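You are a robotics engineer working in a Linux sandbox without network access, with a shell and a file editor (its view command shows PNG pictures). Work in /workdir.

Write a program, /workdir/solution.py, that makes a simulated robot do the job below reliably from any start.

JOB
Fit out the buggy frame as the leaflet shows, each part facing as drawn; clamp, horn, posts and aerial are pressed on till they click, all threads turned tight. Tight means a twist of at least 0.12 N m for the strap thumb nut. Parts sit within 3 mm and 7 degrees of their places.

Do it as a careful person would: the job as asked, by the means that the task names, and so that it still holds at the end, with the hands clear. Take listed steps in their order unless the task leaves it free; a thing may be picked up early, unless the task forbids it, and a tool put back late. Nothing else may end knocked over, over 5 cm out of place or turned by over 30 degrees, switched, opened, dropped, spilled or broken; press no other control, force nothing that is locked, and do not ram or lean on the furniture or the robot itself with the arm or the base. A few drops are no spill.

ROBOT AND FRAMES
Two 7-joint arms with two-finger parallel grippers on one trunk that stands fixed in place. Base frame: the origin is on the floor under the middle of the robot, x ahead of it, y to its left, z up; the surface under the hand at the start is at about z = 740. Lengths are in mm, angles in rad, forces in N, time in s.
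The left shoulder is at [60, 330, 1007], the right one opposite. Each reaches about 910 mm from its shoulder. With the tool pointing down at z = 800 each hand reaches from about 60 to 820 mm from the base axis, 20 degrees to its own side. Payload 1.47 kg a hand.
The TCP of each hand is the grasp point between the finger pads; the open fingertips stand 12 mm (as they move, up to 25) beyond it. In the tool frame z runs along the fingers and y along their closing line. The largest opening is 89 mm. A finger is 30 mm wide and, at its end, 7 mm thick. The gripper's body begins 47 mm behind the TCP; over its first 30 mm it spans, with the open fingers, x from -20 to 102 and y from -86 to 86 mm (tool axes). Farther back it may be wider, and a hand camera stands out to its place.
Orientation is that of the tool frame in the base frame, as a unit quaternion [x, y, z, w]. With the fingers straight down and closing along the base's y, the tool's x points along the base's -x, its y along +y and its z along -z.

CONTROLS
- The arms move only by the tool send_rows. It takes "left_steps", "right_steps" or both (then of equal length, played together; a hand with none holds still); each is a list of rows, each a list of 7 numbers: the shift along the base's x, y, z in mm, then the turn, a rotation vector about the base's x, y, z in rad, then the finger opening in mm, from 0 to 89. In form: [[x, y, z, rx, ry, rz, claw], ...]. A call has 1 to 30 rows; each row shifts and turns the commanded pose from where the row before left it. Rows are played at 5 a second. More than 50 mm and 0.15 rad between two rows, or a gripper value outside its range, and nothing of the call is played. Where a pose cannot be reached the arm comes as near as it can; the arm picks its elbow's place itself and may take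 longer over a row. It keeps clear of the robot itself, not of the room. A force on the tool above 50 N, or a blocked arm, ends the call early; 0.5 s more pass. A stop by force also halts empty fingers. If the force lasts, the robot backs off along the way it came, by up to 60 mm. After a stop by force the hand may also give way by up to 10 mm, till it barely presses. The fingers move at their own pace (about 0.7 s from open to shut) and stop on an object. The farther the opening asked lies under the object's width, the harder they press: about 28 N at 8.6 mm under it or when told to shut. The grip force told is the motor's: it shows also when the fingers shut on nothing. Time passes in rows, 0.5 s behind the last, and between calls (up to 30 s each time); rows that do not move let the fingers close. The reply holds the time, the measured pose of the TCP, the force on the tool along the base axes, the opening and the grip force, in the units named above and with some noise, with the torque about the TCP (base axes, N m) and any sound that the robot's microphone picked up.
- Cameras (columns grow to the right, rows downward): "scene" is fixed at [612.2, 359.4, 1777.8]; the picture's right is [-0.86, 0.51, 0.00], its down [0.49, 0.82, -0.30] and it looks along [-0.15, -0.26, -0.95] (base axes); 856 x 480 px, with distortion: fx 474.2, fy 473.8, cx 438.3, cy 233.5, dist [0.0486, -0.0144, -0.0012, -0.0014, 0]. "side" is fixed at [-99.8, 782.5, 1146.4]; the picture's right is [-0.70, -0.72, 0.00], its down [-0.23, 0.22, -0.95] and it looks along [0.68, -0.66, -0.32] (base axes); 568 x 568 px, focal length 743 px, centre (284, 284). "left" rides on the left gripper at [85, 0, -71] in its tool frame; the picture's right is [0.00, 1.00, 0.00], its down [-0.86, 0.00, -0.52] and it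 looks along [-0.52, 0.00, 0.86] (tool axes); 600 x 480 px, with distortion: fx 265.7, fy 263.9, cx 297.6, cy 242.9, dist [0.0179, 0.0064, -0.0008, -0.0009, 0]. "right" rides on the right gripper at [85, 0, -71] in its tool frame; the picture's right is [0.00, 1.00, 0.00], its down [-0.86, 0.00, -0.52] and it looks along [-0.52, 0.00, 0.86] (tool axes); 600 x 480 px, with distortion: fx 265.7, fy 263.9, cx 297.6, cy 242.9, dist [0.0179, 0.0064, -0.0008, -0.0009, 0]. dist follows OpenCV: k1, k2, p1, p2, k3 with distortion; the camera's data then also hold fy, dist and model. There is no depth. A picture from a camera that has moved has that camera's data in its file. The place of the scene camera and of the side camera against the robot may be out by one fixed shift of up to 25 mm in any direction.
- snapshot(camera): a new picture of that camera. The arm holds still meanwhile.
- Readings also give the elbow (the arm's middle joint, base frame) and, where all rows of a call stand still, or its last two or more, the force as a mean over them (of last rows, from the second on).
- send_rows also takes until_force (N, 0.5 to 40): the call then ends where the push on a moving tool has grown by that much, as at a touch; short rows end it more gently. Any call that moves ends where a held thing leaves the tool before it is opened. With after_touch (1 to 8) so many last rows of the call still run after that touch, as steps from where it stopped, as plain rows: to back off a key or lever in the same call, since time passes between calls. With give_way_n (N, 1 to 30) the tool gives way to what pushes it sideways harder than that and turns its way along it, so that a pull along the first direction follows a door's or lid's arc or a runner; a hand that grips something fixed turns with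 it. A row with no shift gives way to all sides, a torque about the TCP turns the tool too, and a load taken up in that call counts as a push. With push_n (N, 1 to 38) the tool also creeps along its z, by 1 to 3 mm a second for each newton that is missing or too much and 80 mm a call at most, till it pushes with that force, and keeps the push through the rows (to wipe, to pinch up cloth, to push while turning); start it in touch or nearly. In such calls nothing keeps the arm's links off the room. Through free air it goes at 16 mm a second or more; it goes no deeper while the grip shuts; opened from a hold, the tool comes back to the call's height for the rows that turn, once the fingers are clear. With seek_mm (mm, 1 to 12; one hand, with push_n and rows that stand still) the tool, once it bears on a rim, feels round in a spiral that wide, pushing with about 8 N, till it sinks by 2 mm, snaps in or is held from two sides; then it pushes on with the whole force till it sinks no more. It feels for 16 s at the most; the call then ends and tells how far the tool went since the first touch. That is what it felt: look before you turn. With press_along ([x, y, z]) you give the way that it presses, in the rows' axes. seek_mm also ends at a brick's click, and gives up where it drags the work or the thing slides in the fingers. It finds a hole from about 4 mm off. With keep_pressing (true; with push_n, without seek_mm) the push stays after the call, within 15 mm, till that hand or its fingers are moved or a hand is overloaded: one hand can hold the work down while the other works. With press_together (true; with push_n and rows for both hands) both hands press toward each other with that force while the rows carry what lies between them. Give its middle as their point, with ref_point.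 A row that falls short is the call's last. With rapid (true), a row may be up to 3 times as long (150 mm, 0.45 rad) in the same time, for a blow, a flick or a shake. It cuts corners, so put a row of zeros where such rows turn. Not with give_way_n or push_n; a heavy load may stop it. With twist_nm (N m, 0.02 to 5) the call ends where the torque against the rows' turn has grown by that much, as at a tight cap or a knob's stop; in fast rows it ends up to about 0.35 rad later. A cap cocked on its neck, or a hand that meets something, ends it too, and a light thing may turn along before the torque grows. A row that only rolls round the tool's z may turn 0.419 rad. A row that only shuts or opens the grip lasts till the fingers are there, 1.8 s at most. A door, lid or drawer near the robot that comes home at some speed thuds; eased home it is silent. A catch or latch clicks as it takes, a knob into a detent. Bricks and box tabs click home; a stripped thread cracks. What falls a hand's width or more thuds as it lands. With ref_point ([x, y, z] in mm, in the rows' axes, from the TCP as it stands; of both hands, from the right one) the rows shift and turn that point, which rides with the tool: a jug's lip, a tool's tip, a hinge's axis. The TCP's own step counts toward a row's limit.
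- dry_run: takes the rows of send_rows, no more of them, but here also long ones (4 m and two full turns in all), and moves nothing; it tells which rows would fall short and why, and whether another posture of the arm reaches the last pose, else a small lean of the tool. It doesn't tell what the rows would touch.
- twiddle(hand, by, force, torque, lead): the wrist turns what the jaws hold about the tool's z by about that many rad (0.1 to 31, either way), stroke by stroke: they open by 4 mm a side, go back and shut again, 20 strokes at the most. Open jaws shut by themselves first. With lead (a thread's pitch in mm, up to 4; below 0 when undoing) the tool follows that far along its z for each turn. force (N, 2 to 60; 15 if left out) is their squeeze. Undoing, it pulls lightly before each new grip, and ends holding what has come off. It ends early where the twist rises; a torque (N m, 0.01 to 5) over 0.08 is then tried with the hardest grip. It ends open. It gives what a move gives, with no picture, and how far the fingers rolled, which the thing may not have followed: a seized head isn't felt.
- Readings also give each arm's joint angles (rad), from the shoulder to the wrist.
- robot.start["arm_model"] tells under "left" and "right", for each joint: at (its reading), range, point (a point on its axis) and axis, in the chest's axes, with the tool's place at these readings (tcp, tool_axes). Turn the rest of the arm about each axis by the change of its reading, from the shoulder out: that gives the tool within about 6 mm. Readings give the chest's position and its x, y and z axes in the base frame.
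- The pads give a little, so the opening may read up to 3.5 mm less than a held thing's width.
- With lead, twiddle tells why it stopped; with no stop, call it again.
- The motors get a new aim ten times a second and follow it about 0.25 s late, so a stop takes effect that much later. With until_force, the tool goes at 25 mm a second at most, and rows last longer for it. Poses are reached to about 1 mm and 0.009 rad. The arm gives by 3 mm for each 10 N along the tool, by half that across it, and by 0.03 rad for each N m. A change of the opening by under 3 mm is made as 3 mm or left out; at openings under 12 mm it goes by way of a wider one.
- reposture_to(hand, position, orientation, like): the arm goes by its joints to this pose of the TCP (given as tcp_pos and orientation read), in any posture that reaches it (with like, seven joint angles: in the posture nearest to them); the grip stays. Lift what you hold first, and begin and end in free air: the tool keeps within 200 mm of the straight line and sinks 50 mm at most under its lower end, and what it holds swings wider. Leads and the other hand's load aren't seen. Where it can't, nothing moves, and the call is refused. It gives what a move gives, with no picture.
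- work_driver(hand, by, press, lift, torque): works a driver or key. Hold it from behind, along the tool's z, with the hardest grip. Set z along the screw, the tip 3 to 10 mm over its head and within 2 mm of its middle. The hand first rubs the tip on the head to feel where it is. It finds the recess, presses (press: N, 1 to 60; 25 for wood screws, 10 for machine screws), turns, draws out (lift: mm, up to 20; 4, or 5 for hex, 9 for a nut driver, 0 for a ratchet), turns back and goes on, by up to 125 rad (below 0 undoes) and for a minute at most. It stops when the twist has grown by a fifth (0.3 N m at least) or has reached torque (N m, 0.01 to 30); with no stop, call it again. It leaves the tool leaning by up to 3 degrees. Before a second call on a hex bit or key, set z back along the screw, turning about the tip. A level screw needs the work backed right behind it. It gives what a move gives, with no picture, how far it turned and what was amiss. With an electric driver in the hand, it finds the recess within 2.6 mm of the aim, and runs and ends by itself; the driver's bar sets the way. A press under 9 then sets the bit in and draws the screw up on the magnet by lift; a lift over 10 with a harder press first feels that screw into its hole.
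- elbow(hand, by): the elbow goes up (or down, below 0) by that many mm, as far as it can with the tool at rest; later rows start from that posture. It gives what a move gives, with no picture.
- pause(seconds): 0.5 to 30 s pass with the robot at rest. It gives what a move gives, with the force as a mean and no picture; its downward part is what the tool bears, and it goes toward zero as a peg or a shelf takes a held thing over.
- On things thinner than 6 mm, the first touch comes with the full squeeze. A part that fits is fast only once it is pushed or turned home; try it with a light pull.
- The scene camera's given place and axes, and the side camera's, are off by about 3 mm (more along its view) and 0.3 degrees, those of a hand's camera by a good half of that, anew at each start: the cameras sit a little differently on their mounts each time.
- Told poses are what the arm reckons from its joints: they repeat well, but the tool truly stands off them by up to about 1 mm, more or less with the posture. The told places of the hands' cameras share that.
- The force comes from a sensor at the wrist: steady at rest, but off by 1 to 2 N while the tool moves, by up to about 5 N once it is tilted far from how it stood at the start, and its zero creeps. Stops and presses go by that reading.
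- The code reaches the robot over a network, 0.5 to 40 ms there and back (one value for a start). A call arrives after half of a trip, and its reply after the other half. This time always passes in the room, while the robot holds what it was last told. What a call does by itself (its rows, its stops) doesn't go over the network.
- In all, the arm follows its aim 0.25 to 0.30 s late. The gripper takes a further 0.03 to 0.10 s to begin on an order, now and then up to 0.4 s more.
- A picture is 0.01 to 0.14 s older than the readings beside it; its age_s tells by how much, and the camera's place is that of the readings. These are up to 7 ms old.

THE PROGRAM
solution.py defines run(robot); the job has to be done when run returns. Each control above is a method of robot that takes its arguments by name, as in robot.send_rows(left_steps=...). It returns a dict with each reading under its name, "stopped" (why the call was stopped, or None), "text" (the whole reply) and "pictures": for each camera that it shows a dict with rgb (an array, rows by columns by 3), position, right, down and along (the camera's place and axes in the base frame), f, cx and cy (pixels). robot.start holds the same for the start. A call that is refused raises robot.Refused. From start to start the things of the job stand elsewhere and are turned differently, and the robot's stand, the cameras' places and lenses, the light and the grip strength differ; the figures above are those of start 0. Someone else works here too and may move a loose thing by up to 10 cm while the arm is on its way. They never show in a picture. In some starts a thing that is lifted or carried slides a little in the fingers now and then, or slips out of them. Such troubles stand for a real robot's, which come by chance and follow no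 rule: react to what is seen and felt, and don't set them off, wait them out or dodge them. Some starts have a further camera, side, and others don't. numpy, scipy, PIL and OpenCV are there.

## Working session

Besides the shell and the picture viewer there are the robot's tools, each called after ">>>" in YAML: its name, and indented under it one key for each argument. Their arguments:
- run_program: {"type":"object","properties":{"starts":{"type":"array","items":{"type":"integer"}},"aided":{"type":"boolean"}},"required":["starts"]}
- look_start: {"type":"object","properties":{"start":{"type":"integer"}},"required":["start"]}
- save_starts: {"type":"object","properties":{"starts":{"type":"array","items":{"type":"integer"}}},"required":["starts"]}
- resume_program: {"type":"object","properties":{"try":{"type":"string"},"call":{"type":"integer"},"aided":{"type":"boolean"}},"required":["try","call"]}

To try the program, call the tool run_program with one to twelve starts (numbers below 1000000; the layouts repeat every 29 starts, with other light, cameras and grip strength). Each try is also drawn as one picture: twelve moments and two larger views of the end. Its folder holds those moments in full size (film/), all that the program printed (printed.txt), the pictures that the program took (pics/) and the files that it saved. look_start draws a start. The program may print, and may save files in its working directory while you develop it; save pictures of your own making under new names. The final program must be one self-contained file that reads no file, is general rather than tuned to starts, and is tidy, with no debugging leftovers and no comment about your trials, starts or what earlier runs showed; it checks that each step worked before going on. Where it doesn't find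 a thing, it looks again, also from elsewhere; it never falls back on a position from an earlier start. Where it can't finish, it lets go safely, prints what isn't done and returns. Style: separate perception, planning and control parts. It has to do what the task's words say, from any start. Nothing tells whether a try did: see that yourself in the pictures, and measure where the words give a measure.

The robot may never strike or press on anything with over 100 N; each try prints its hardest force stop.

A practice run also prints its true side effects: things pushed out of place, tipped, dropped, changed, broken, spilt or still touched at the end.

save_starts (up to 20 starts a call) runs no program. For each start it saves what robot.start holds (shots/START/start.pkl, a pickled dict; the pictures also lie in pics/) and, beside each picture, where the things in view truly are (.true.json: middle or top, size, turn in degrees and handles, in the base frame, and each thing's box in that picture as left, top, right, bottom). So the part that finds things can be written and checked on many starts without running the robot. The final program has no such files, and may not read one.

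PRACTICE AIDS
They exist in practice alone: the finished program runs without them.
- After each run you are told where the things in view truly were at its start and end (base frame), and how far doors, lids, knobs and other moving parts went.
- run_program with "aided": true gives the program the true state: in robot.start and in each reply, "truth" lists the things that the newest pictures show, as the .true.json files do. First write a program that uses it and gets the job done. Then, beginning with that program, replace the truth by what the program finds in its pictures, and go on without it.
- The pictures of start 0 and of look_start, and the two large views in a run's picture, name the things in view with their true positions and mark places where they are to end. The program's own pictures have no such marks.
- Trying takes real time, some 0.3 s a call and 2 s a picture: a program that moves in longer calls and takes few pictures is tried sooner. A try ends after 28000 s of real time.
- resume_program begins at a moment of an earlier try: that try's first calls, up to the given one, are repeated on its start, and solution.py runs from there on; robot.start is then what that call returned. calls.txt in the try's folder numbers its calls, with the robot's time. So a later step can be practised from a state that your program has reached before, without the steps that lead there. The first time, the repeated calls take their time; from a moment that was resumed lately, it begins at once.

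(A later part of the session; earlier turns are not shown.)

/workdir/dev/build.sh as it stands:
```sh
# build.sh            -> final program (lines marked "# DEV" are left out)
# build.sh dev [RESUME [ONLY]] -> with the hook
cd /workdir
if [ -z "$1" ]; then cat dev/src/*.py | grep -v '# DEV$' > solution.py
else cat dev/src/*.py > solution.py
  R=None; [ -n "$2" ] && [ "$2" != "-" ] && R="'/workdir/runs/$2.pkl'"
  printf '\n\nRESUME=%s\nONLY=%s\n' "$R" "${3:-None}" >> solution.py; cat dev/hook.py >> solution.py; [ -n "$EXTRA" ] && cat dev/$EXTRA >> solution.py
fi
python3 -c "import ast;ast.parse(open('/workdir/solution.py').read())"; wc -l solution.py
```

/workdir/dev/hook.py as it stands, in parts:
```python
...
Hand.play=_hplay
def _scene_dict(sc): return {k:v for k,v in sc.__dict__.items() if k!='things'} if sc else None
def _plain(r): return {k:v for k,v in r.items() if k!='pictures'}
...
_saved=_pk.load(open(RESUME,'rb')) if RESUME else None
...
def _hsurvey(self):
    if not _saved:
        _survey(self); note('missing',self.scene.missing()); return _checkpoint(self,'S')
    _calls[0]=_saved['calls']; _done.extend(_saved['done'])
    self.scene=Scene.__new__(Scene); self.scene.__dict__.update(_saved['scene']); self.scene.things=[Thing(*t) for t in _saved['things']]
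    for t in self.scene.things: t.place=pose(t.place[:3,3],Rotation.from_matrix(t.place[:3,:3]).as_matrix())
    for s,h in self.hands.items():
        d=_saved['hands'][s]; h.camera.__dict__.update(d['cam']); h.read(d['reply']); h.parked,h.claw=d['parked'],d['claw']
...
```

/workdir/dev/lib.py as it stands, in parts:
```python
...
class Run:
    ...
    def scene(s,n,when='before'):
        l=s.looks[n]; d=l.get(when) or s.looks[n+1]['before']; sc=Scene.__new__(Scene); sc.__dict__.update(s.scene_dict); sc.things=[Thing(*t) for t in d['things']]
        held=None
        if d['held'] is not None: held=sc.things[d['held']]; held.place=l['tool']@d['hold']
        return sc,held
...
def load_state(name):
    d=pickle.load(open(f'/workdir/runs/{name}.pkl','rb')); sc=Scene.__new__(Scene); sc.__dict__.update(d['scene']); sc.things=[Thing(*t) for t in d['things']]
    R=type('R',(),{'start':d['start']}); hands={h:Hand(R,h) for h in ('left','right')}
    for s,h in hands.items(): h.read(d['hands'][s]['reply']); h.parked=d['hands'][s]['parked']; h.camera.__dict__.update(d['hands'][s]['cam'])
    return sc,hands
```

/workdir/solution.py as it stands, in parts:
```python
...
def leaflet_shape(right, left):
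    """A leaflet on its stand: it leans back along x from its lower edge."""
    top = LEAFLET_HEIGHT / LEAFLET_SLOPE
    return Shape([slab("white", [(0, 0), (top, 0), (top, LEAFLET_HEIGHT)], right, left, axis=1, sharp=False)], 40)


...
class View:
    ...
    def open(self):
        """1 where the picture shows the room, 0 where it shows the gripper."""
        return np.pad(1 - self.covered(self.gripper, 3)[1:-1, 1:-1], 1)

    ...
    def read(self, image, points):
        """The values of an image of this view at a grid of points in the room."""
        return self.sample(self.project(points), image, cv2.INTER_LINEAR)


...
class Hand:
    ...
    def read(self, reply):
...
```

>>> run_program:
  starts: [100,101,103,104,106,107]
  aided: true

```text
start 100: the program crashed; ended at 54 s after 30 calls; force stops 0; side effects: none; picture: runs/026_start100/film.png
truly, at the start (base frame, mm): buggy motor middle [647.0, 205.0, 758.0], turned -169.0 degrees; speed controller middle [503.0, 236.0, 751.0], turned -35.0 degrees; receiver middle [383.0, 260.0, 749.0], turned 10.0 degrees; steering servo middle [301.0, -244.0, 762.0], turned 137.0 degrees; drive pack middle [338.0, 162.0, 751.0], turned -8.0 degrees; pack strap middle [410.0, -89.0, 749.0], turned -90.0 degrees; front buffer middle [404.0, 339.0, 749.0], turned -95.0 degrees; buffer brace middle [328.0, 3.0, 748.0], turned 127.0 degrees; short red damper stay middle [602.0, -263.0, 767.0], turned -87.0 degrees; tall blue damper stay middle [605.0, -319.0, 774.0], turned -87.0 degrees; motor clamp middle [533.0, 317.0, 748.0], turned -18.0 degrees; strap thumb nut middle [361.0, -175.0, 746.0], turned 138.0 degrees; body post middle [490.0, -267.0, 778.0], turned -87.0 degrees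; strap thumb nut middle [682.0, -310.0, 746.0], turned -85.0 degrees; body post middle [493.0, -327.0, 778.0], turned -87.0 degrees; servo horn middle [290.0, -176.0, 746.0], turned 168.0 degrees
truly, at the end (base frame, mm): buggy motor middle [647.0, 205.0, 758.0], turned -169.0 degrees; speed controller middle [503.0, 236.0, 751.0], turned -35.0 degrees; receiver middle [383.0, 260.0, 749.0], turned 10.0 degrees; steering servo middle [301.0, -244.0, 762.0], turned 137.0 degrees; drive pack middle [338.0, 162.0, 751.0], turned -8.0 degrees; pack strap middle [410.0, -89.0, 749.0], turned -90.0 degrees; front buffer middle [404.0, 339.0, 749.0], turned -95.0 degrees; buffer brace middle [328.0, 3.0, 748.0], turned 127.0 degrees; short red damper stay middle [602.0, -263.0, 767.0], turned -87.0 degrees; tall blue damper stay middle [605.0, -319.0, 774.0], turned -87.0 degrees; motor clamp middle [533.0, 317.0, 748.0], turned -18.0 degrees; strap thumb nut middle [361.0, -175.0, 746.0], turned 138.0 degrees; body post middle [490.0, -267.0, 778.0], turned -87.0 degrees; strap thumb nut middle [682.0, -310.0, 746.0], turned -85.0 degrees; body post middle [493.0, -327.0, 778.0], turned -87.0 degrees; servo horn middle [290.0, -176.0, 746.0], turned 168.0 degrees
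,t.score,t.seated) for t in job.scene.things]),open(f'state{label}.pkl','wb'))
                  ^^^^^^^^^^^^^^^^^^^^^^^^^^^^^^^^^^^^^^^^^^^^^^^^^^^^^^^^^^^^^^^^^^^^^^^^^^^^^^^^^^^^^^^^^^^^^^^^^^^^^
_pickle.PicklingError: Can't pickle <class '<run_path>.Shape'>: import of module '<run_path>' failed

Traceback (most recent call last):
  File "solution.py", line 2129, in run
    _pk.dump((_looks,_scene_dict(_job[0].scene),_plain(_job[0].robot.start)),open('looks.pkl','wb'))
    ~~~~~~~~^^^^^^^^^^^^^^^^^^^^^^^^^^^^^^^^^^^^^^^^^^^^^^^^^^^^^^^^^^^^^^^^^^^^^^^^^^^^^^^^^^^^^^^^
_pickle.PicklingError: Can't pickle <class '<run_path>.Shape'>: import of module '<run_path>' failed

start 101: the program crashed; ended at 54 s after 30 calls; force stops 0; side effects: none; picture: runs/026_start101/film.png
truly, at the start (base frame, mm): buggy motor middle [370.0, 343.0, 758.0], turned 178.0 degrees; speed controller middle [354.0, 289.0, 751.0], turned -6.0 degrees; receiver middle [242.0, 59.0, 749.0], turned -63.0 degrees; steering servo middle [318.0, -202.0, 762.0], turned 16.0 degrees; drive pack middle [287.0, 204.0, 751.0], turned 21.0 degrees; pack strap middle [243.0, -165.0, 749.0], turned -96.0 degrees; front buffer middle [439.0, 209.0, 749.0], turned -97.0 degrees; buffer brace middle [296.0, -18.0, 748.0], turned -78.0 degrees; short red damper stay middle [551.0, -250.0, 767.0], turned -91.0 degrees; tall blue damper stay middle [550.0, -306.0, 774.0], turned -91.0 degrees; motor clamp middle [320.0, 87.0, 748.0], turned -70.0 degrees; strap thumb nut middle [272.0, -307.0, 746.0], turned -9.0 degrees; body post middle [439.0, -247.0, 778.0], turned -91.0 degrees; strap thumb nut middle [303.0, -359.0, 746.0], turned 59.0 degrees; body post middle [438.0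, -307.0, 778.0], turned -91.0 degrees; servo horn middle [711.0, -239.0, 746.0], turned -132.0 degrees
truly, at the end (base frame, mm): buggy motor middle [370.0, 343.0, 758.0], turned 178.0 degrees; speed controller middle [354.0, 289.0, 751.0], turned -6.0 degrees; receiver middle [242.0, 59.0, 749.0], turned -63.0 degrees; steering servo middle [318.0, -202.0, 762.0], turned 16.0 degrees; drive pack middle [287.0, 204.0, 751.0], turned 21.0 degrees; pack strap middle [243.0, -165.0, 749.0], turned -96.0 degrees; front buffer middle [439.0, 209.0, 749.0], turned -97.0 degrees; buffer brace middle [296.0, -18.0, 748.0], turned -78.0 degrees; short red damper stay middle [551.0, -250.0, 767.0], turned -91.0 degrees; tall blue damper stay middle [550.0, -306.0, 774.0], turned -91.0 degrees; motor clamp middle [320.0, 87.0, 748.0], turned -70.0 degrees; strap thumb nut middle [272.0, -307.0, 746.0], turned -9.0 degrees; body post middle [439.0, -247.0, 778.0], turned -91.0 degrees; strap thumb nut middle [303.0, -359.0, 746.0], turned 59.0 degrees; body post middle [438.0, -307.0, 778.0], turned -91.0 degrees; servo horn middle [711.0, -239.0, 746.0], turned -132.0 degrees
,t.score,t.seated) for t in job.scene.things]),open(f'state{label}.pkl','wb'))
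                  ^^^^^^^^^^^^^^^^^^^^^^^^^^^^^^^^^^^^^^^^^^^^^^^^^^^^^^^^^^^^^^^^^^^^^^^^^^^^^^^^^^^^^^^^^^^^^^^^^^^^^
_pickle.PicklingError: Can't pickle <class '<run_path>.Shape'>: import of module '<run_path>' failed

Traceback (most recent call last):
  File "solution.py", line 2129, in run
    _pk.dump((_looks,_scene_dict(_job[0].scene),_plain(_job[0].robot.start)),open('looks.pkl','wb'))
    ~~~~~~~~^^^^^^^^^^^^^^^^^^^^^^^^^^^^^^^^^^^^^^^^^^^^^^^^^^^^^^^^^^^^^^^^^^^^^^^^^^^^^^^^^^^^^^^^
_pickle.PicklingError: Can't pickle <class '<run_path>.Shape'>: import of module '<run_path>' failed

start 103: the program crashed; ended at 53 s after 30 calls; force stops 0; side effects: none; picture: runs/026_start103/film.png
truly, at the start (base frame, mm): buggy motor middle [435.0, 236.0, 758.0], turned 138.0 degrees; speed controller middle [398.0, -17.0, 751.0], turned 79.0 degrees; receiver middle [321.0, -26.0, 749.0], turned -26.0 degrees; steering servo middle [309.0, -302.0, 762.0], turned 73.0 degrees; drive pack middle [340.0, 71.0, 751.0], turned 20.0 degrees; pack strap middle [397.0, -142.0, 749.0], turned -97.0 degrees; front buffer middle [508.0, 157.0, 749.0], turned -86.0 degrees; buffer brace middle [333.0, -152.0, 748.0], turned -171.0 degrees; short red damper stay middle [607.0, -291.0, 767.0], turned -84.0 degrees; tall blue damper stay middle [613.0, -347.0, 774.0], turned -84.0 degrees; motor clamp middle [795.0, 235.0, 748.0], turned -101.0 degrees; strap thumb nut middle [357.0, -258.0, 746.0], turned 98.0 degrees; body post middle [496.0, -300.0, 778.0], turned -84.0 degrees; strap thumb nut middle [296.0, -77.0, 746.0], turned 85.0 degrees; body post middle [502.0, -360.0, 778.0], turned -84.0 degrees; servo horn middle [351.0, -295.0, 746.0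], turned 118.0 degrees
truly, at the end (base frame, mm): buggy motor middle [435.0, 236.0, 758.0], turned 138.0 degrees; speed controller middle [398.0, -17.0, 751.0], turned 79.0 degrees; receiver middle [321.0, -26.0, 749.0], turned -26.0 degrees; steering servo middle [309.0, -302.0, 762.0], turned 73.0 degrees; drive pack middle [340.0, 71.0, 751.0], turned 20.0 degrees; pack strap middle [397.0, -142.0, 749.0], turned -97.0 degrees; front buffer middle [508.0, 157.0, 749.0], turned -86.0 degrees; buffer brace middle [333.0, -152.0, 748.0], turned -171.0 degrees; short red damper stay middle [607.0, -291.0, 767.0], turned -84.0 degrees; tall blue damper stay middle [613.0, -347.0, 774.0], turned -84.0 degrees; motor clamp middle [795.0, 235.0, 748.0], turned -101.0 degrees; strap thumb nut middle [357.0, -258.0, 746.0], turned 98.0 degrees; body post middle [496.0, -300.0, 778.0], turned -84.0 degrees; strap thumb nut middle [296.0, -77.0, 746.0], turned 85.0 degrees; body post middle [502.0, -360.0, 778.0], turned -84.0 degrees; servo horn middle [351.0, -295.0, 746.0], turned 118.0 degrees
,t.score,t.seated) for t in job.scene.things]),open(f'state{label}.pkl','wb'))
                  ^^^^^^^^^^^^^^^^^^^^^^^^^^^^^^^^^^^^^^^^^^^^^^^^^^^^^^^^^^^^^^^^^^^^^^^^^^^^^^^^^^^^^^^^^^^^^^^^^^^^^
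_pickle.PicklingError: Can't pickle <class '<run_path>.Shape'>: import of module '<run_path>' failed

Traceback (most recent call last):
  File "solution.py", line 2129, in run
    _pk.dump((_looks,_scene_dict(_job[0].scene),_plain(_job[0].robot.start)),open('looks.pkl','wb'))
    ~~~~~~~~^^^^^^^^^^^^^^^^^^^^^^^^^^^^^^^^^^^^^^^^^^^^^^^^^^^^^^^^^^^^^^^^^^^^^^^^^^^^^^^^^^^^^^^^
_pickle.PicklingError: Can't pickle <class '<run_path>.Shape'>: import of module '<run_path>' failed

start 104: the program crashed; ended at 49 s after 29 calls; force stops 0; side effects: none; picture: runs/026_start104/film.png
truly, at the start (base frame, mm): buggy motor middle [808.0, 160.0, 758.0], turned -176.0 degrees; speed controller middle [383.0, 208.0, 751.0], turned 85.0 degrees; receiver middle [293.0, 67.0, 749.0], turned 124.0 degrees; steering servo middle [713.0, -451.0, 762.0], turned 4.0 degrees; drive pack middle [373.0, 3.0, 751.0], turned -88.0 degrees; pack strap middle [398.0, -191.0, 749.0], turned -92.0 degrees; front buffer middle [537.0, 109.0, 749.0], turned -94.0 degrees; buffer brace middle [339.0, -170.0, 748.0], turned 179.0 degrees; short red damper stay middle [600.0, -353.0, 767.0], turned -90.0 degrees; tall blue damper stay middle [600.0, -409.0, 774.0], turned -90.0 degrees; motor clamp middle [495.0, 212.0, 748.0], turned 51.0 degrees; strap thumb nut middle [549.0, -460.0, 746.0], turned 78.0 degrees; body post middle [488.0, -351.0, 778.0], turned -90.0 degrees; strap thumb nut middle [299.0, -83.0, 746.0], turned 60.0 degrees; body post middle [488.0, -411.0, 778.0], turned -90.0 degrees; servo horn middle [395.0, -314.0, 746.0], turned -7.0 degrees
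truly, at the end (base frame, mm): buggy motor middle [808.0, 160.0, 758.0], turned -176.0 degrees; speed controller middle [383.0, 208.0, 751.0], turned 85.0 degrees; receiver middle [293.0, 67.0, 749.0], turned 124.0 degrees; steering servo middle [713.0, -451.0, 762.0], turned 4.0 degrees; drive pack middle [373.0, 3.0, 751.0], turned -88.0 degrees; pack strap middle [398.0, -191.0, 749.0], turned -92.0 degrees; front buffer middle [537.0, 109.0, 749.0], turned -94.0 degrees; buffer brace middle [339.0, -170.0, 748.0], turned 179.0 degrees; short red damper stay middle [600.0, -353.0, 767.0], turned -90.0 degrees; tall blue damper stay middle [600.0, -409.0, 774.0], turned -90.0 degrees; motor clamp middle [495.0, 212.0, 748.0], turned 51.0 degrees; strap thumb nut middle [549.0, -460.0, 746.0], turned 78.0 degrees; body post middle [488.0, -351.0, 778.0], turned -90.0 degrees; strap thumb nut middle [299.0, -83.0, 746.0], turned 60.0 degrees; body post middle [488.0, -411.0, 778.0], turned -90.0 degrees; servo horn middle [395.0, -314.0, 746.0], turned -7.0 degrees
,t.score,t.seated) for t in job.scene.things]),open(f'state{label}.pkl','wb'))
                  ^^^^^^^^^^^^^^^^^^^^^^^^^^^^^^^^^^^^^^^^^^^^^^^^^^^^^^^^^^^^^^^^^^^^^^^^^^^^^^^^^^^^^^^^^^^^^^^^^^^^^
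_pickle.PicklingError: Can't pickle <class '<run_path>.Shape'>: import of module '<run_path>' failed

Traceback (most recent call last):
  File "solution.py", line 2129, in run
    _pk.dump((_looks,_scene_dict(_job[0].scene),_plain(_job[0].robot.start)),open('looks.pkl','wb'))
    ~~~~~~~~^^^^^^^^^^^^^^^^^^^^^^^^^^^^^^^^^^^^^^^^^^^^^^^^^^^^^^^^^^^^^^^^^^^^^^^^^^^^^^^^^^^^^^^^
_pickle.PicklingError: Can't pickle <class '<run_path>.Shape'>: import of module '<run_path>' failed

start 106: the program crashed; ended at 54 s after 30 calls; force stops 0; side effects: none; picture: runs/026_start106/film.png
truly, at the start (base frame, mm): buggy motor middle [628.0, 249.0, 758.0], turned -56.0 degrees; speed controller middle [385.0, 281.0, 751.0], turned 125.0 degrees; receiver middle [244.0, -3.0, 749.0], turned -154.0 degrees; steering servo middle [292.0, -213.0, 762.0], turned -88.0 degrees; drive pack middle [306.0, 101.0, 751.0], turned -135.0 degrees; pack strap middle [331.0, -86.0, 749.0], turned -86.0 degrees; front buffer middle [455.0, 220.0, 749.0], turned -175.0 degrees; buffer brace middle [286.0, -115.0, 748.0], turned -1.0 degrees; short red damper stay middle [550.0, -303.0, 767.0], turned -90.0 degrees; tall blue damper stay middle [550.0, -359.0, 774.0], turned -90.0 degrees; motor clamp middle [273.0, 221.0, 748.0], turned -109.0 degrees; strap thumb nut middle [293.0, -300.0, 746.0], turned 72.0 degrees; body post middle [438.0, -301.0, 778.0], turned -90.0 degrees; strap thumb nut middle [512.0, -401.0, 746.0], turned 173.0 degrees; body post middle [438.0, -361.0, 778.0], turned -90.0 degrees; servo horn middle [634.0, -317.0, 746.0], turned 96.0 degrees
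truly, at the end (base frame, mm): buggy motor middle [628.0, 249.0, 758.0], turned -56.0 degrees; speed controller middle [385.0, 281.0, 751.0], turned 125.0 degrees; receiver middle [244.0, -3.0, 749.0], turned -154.0 degrees; steering servo middle [292.0, -213.0, 762.0], turned -88.0 degrees; drive pack middle [306.0, 101.0, 751.0], turned -135.0 degrees; pack strap middle [331.0, -86.0, 749.0], turned -86.0 degrees; front buffer middle [455.0, 220.0, 749.0], turned -175.0 degrees; buffer brace middle [286.0, -115.0, 748.0], turned -1.0 degrees; short red damper stay middle [550.0, -303.0, 767.0], turned -90.0 degrees; tall blue damper stay middle [550.0, -359.0, 774.0], turned -90.0 degrees; motor clamp middle [273.0, 221.0, 748.0], turned -109.0 degrees; strap thumb nut middle [293.0, -300.0, 746.0], turned 72.0 degrees; body post middle [438.0, -301.0, 778.0], turned -90.0 degrees; strap thumb nut middle [512.0, -401.0, 746.0], turned 173.0 degrees; body post middle [438.0, -361.0, 778.0], turned -90.0 degrees; servo horn middle [634.0, -317.0, 746.0], turned 96.0 degrees
,t.score,t.seated) for t in job.scene.things]),open(f'state{label}.pkl','wb'))
                  ^^^^^^^^^^^^^^^^^^^^^^^^^^^^^^^^^^^^^^^^^^^^^^^^^^^^^^^^^^^^^^^^^^^^^^^^^^^^^^^^^^^^^^^^^^^^^^^^^^^^^
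_pickle.PicklingError: Can't pickle <class '<run_path>.Shape'>: import of module '<run_path>' failed

Traceback (most recent call last):
  File "solution.py", line 2129, in run
    _pk.dump((_looks,_scene_dict(_job[0].scene),_plain(_job[0].robot.start)),open('looks.pkl','wb'))
    ~~~~~~~~^^^^^^^^^^^^^^^^^^^^^^^^^^^^^^^^^^^^^^^^^^^^^^^^^^^^^^^^^^^^^^^^^^^^^^^^^^^^^^^^^^^^^^^^
_pickle.PicklingError: Can't pickle <class '<run_path>.Shape'>: import of module '<run_path>' failed

start 107: the program crashed; ended at 55 s after 31 calls; force stops 0; side effects: none; picture: runs/026_start107/film.png
truly, at the start (base frame, mm): buggy motor middle [498.0, 348.0, 758.0], turned -140.0 degrees; speed controller middle [808.0, 191.0, 751.0], turned 144.0 degrees; receiver middle [423.0, 169.0, 749.0], turned -104.0 degrees; steering servo middle [383.0, -135.0, 762.0], turned 59.0 degrees; drive pack middle [372.0, 285.0, 751.0], turned 83.0 degrees; pack strap middle [449.0, -105.0, 749.0], turned -95.0 degrees; front buffer middle [525.0, 250.0, 749.0], turned -87.0 degrees; buffer brace middle [372.0, -306.0, 748.0], turned -103.0 degrees; short red damper stay middle [651.0, -255.0, 767.0], turned -83.0 degrees; tall blue damper stay middle [657.0, -311.0, 774.0], turned -83.0 degrees; motor clamp middle [414.0, 41.0, 748.0], turned -83.0 degrees; strap thumb nut middle [418.0, -241.0, 746.0], turned -115.0 degrees; body post middle [539.0, -266.0, 778.0], turned -83.0 degrees; strap thumb nut middle [349.0, -254.0, 746.0], turned 179.0 degrees; body post middle [546.0, -325.0, 778.0], turned -83.0 degrees; servo horn middle [361.0, -69.0, 746.0], turned -29.0 degrees
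truly, at the end (base frame, mm): buggy motor middle [498.0, 348.0, 758.0], turned -140.0 degrees; speed controller middle [808.0, 191.0, 751.0], turned 144.0 degrees; receiver middle [423.0, 169.0, 749.0], turned -104.0 degrees; steering servo middle [383.0, -135.0, 762.0], turned 59.0 degrees; drive pack middle [372.0, 285.0, 751.0], turned 83.0 degrees; pack strap middle [449.0, -105.0, 749.0], turned -95.0 degrees; front buffer middle [525.0, 250.0, 749.0], turned -87.0 degrees; buffer brace middle [372.0, -306.0, 748.0], turned -103.0 degrees; short red damper stay middle [651.0, -255.0, 767.0], turned -83.0 degrees; tall blue damper stay middle [657.0, -311.0, 774.0], turned -83.0 degrees; motor clamp middle [414.0, 41.0, 748.0], turned -83.0 degrees; strap thumb nut middle [418.0, -241.0, 746.0], turned -115.0 degrees; body post middle [539.0, -266.0, 778.0], turned -83.0 degrees; strap thumb nut middle [349.0, -254.0, 746.0], turned 179.0 degrees; body post middle [546.0, -325.0, 778.0], turned -83.0 degrees; servo horn middle [361.0, -69.0, 746.0], turned -29.0 degrees
,t.score,t.seated) for t in job.scene.things]),open(f'state{label}.pkl','wb'))
                  ^^^^^^^^^^^^^^^^^^^^^^^^^^^^^^^^^^^^^^^^^^^^^^^^^^^^^^^^^^^^^^^^^^^^^^^^^^^^^^^^^^^^^^^^^^^^^^^^^^^^^
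_pickle.PicklingError: Can't pickle <class '<run_path>.Shape'>: import of module '<run_path>' failed

Traceback (most recent call last):
  File "solution.py", line 2129, in run
    _pk.dump((_looks,_scene_dict(_job[0].scene),_plain(_job[0].robot.start)),open('looks.pkl','wb'))
    ~~~~~~~~^^^^^^^^^^^^^^^^^^^^^^^^^^^^^^^^^^^^^^^^^^^^^^^^^^^^^^^^^^^^^^^^^^^^^^^^^^^^^^^^^^^^^^^^
_pickle.PicklingError: Can't pickle <class '<run_path>.Shape'>: import of module '<run_path>' failed
```

```bash
cd /workdir; python3 - <<'EOF'
p='/workdir/dev/hook.py'; s=open(p).read()
s=s.replace("def _scene_dict(sc): return {k:v for k,v in sc.__dict__.items() if k!='things'} if sc else None",
"def _scene_dict(sc): return dict({k:v for k,v in sc.__dict__.items() if k!='things'},leaflets=[(a.lows[0,1],a.highs[0,1],p) for a,p in sc.leaflets]) if sc else None")
s=s.replace("self.scene.__dict__.update(_saved['scene']);","self.scene.__dict__.update(_saved['scene']); self.scene.leaflets=[(leaflet_shape(a,b),p) for a,b,p in self.scene.leaflets];")
open(p,'w').write(s)
p='/workdir/dev/lib.py'; s=open(p).read()
s=s.replace("sc.__dict__.update(s.scene_dict);","sc.__dict__.update(s.scene_dict); sc.leaflets=[(leaflet_shape(a,b),p) for a,b,p in sc.leaflets];")
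s=s.replace("sc.__dict__.update(d['scene']);","sc.__dict__.update(d['scene']); sc.leaflets=[(leaflet_shape(a,b),p) for a,b,p in sc.leaflets];")
open(p,'w').write(s)
EOF
bash dev/build.sh dev; python3 -m pyflakes solution.py 2>&1 | head; rm -rf runs/026*; df -h /workdir | tail -1; du -sh runs
```

```text
2129 solution.py
python3.13: No module named pyflakes
/dev/vda        252G  2.5G   79G   4% /
870M	runs
```

>>> run_program:
  starts: [100,101]
  aided: true

```text
start 100: the program ran to its end; ended at 966 s after 424 calls; force stops 0; side effects: none; picture: runs/027_start100/film.png
truly, at the start (base frame, mm): buggy motor middle [647.0, 205.0, 758.0], turned -169.0 degrees; speed controller middle [503.0, 236.0, 751.0], turned -35.0 degrees; receiver middle [383.0, 260.0, 749.0], turned 10.0 degrees; steering servo middle [301.0, -244.0, 762.0], turned 137.0 degrees; drive pack middle [338.0, 162.0, 751.0], turned -8.0 degrees; pack strap middle [410.0, -89.0, 749.0], turned -90.0 degrees; front buffer middle [404.0, 339.0, 749.0], turned -95.0 degrees; buffer brace middle [328.0, 3.0, 748.0], turned 127.0 degrees; short red damper stay middle [602.0, -263.0, 767.0], turned -87.0 degrees; tall blue damper stay middle [605.0, -319.0, 774.0], turned -87.0 degrees; motor clamp middle [533.0, 317.0, 748.0], turned -18.0 degrees; strap thumb nut middle [361.0, -175.0, 746.0], turned 138.0 degrees; body post middle [490.0, -267.0, 778.0], turned -87.0 degrees; strap thumb nut middle [682.0, -310.0, 746.0], turned -85.0 degrees; body post middle [493.0, -327.0, 778.0], turned -87.0 degrees; servo horn middle [290.0, -176.0, 746.0], turned 168.0 degrees
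truly, at the end (base frame, mm): buggy motor middle [569.0, 79.0, 762.0], turned -88.0 degrees; speed controller middle [571.0, 18.0, 755.0], turned -87.0 degrees; receiver middle [574.0, -24.0, 753.0], turned 93.0 degrees; steering servo middle [575.0, -67.0, 766.0], turned -88.0 degrees; drive pack middle [498.0, 3.0, 755.0], turned -87.0 degrees; pack strap middle [499.0, 4.0, 776.0], turned -87.0 degrees; front buffer middle [544.0, -184.0, 753.0], turned -88.0 degrees; buffer brace middle [544.0, -182.0, 770.0], turned -88.0 degrees; short red damper stay middle [542.0, -123.0, 789.0], turned 92.0 degrees; tall blue damper stay middle [530.0, 134.0, 796.0], turned -87.0 degrees; motor clamp middle [571.0, 72.0, 767.0], turned 93.0 degrees; strap thumb nut middle [502.0, -75.0, 779.0], turned -108.0 degrees; body post middle [572.0, -180.0, 797.0], turned -162.0 degrees; strap thumb nut middle [495.0, 81.0, 779.0], turned -169.0 degrees; body post middle [517.0, -182.0, 797.0], turned -26.0 degrees; servo horn middle [567.0, -77.0, 791.0], turned -89.0 degrees
motor: the motor slid in the fingers
motor: the motor is not home
motor: the motor slid in the fingers
clamp: the clamp slid in the fingers
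All parts are fitted.

start 101: the program ran to its end; ended at 1241 s after 575 calls; force stops 0; side effects: none; picture: runs/027_start101/film.png
truly, at the start (base frame, mm): buggy motor middle [370.0, 343.0, 758.0], turned 178.0 degrees; speed controller middle [354.0, 289.0, 751.0], turned -6.0 degrees; receiver middle [242.0, 59.0, 749.0], turned -63.0 degrees; steering servo middle [318.0, -202.0, 762.0], turned 16.0 degrees; drive pack middle [287.0, 204.0, 751.0], turned 21.0 degrees; pack strap middle [243.0, -165.0, 749.0], turned -96.0 degrees; front buffer middle [439.0, 209.0, 749.0], turned -97.0 degrees; buffer brace middle [296.0, -18.0, 748.0], turned -78.0 degrees; short red damper stay middle [551.0, -250.0, 767.0], turned -91.0 degrees; tall blue damper stay middle [550.0, -306.0, 774.0], turned -91.0 degrees; motor clamp middle [320.0, 87.0, 748.0], turned -70.0 degrees; strap thumb nut middle [272.0, -307.0, 746.0], turned -9.0 degrees; body post middle [439.0, -247.0, 778.0], turned -91.0 degrees; strap thumb nut middle [303.0, -359.0, 746.0], turned 59.0 degrees; body post middle [438.0, -307.0, 778.0], turned -91.0 degrees; servo horn middle [711.0, -239.0, 746.0], turned -132.0 degrees
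truly, at the end (base frame, mm): buggy motor middle [522.0, 82.0, 762.0], turned -90.0 degrees; speed controller middle [521.0, 21.0, 755.0], turned -90.0 degrees; receiver middle [520.0, -21.0, 753.0], turned 90.0 degrees; steering servo middle [520.0, -63.0, 766.0], turned -91.0 degrees; drive pack middle [446.0, 10.0, 755.0], turned -91.0 degrees; pack strap middle [447.0, 11.0, 776.0], turned -91.0 degrees; front buffer middle [482.0, -178.0, 753.0], turned -91.0 degrees; buffer brace middle [482.0, -177.0, 770.0], turned -91.0 degrees; short red damper stay middle [483.0, -118.0, 789.0], turned -91.0 degrees; tall blue damper stay middle [485.0, 140.0, 796.0], turned -90.0 degrees; motor clamp middle [523.0, 75.0, 767.0], turned -90.0 degrees; strap thumb nut middle [446.0, -68.0, 779.0], turned 158.0 degrees; body post middle [511.0, -177.0, 797.0], turned 168.0 degrees; strap thumb nut middle [447.0, 88.0, 779.0], turned -65.0 degrees; body post middle [455.0, -176.0, 797.0], turned 119.0 degrees; servo horn middle [510.0, -73.0, 791.0], turned -94.0 degrees
servo: the servo is not where it was
servo: the servo is not where it was
receiver: the fingers missed the receiver
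receiver: there is no way to take the receiver to its seat
receiver: there is no way to take the receiver to its seat
receiver: there is no way to take the receiver to its seat
receiver: there is no way to take the receiver to its seat
receiver: there is no way to take the receiver to its seat
receiver: the receiver slid in the fingers
clamp: the clamp slid in the fingers
post: the post is not home
All parts are fitted.
```

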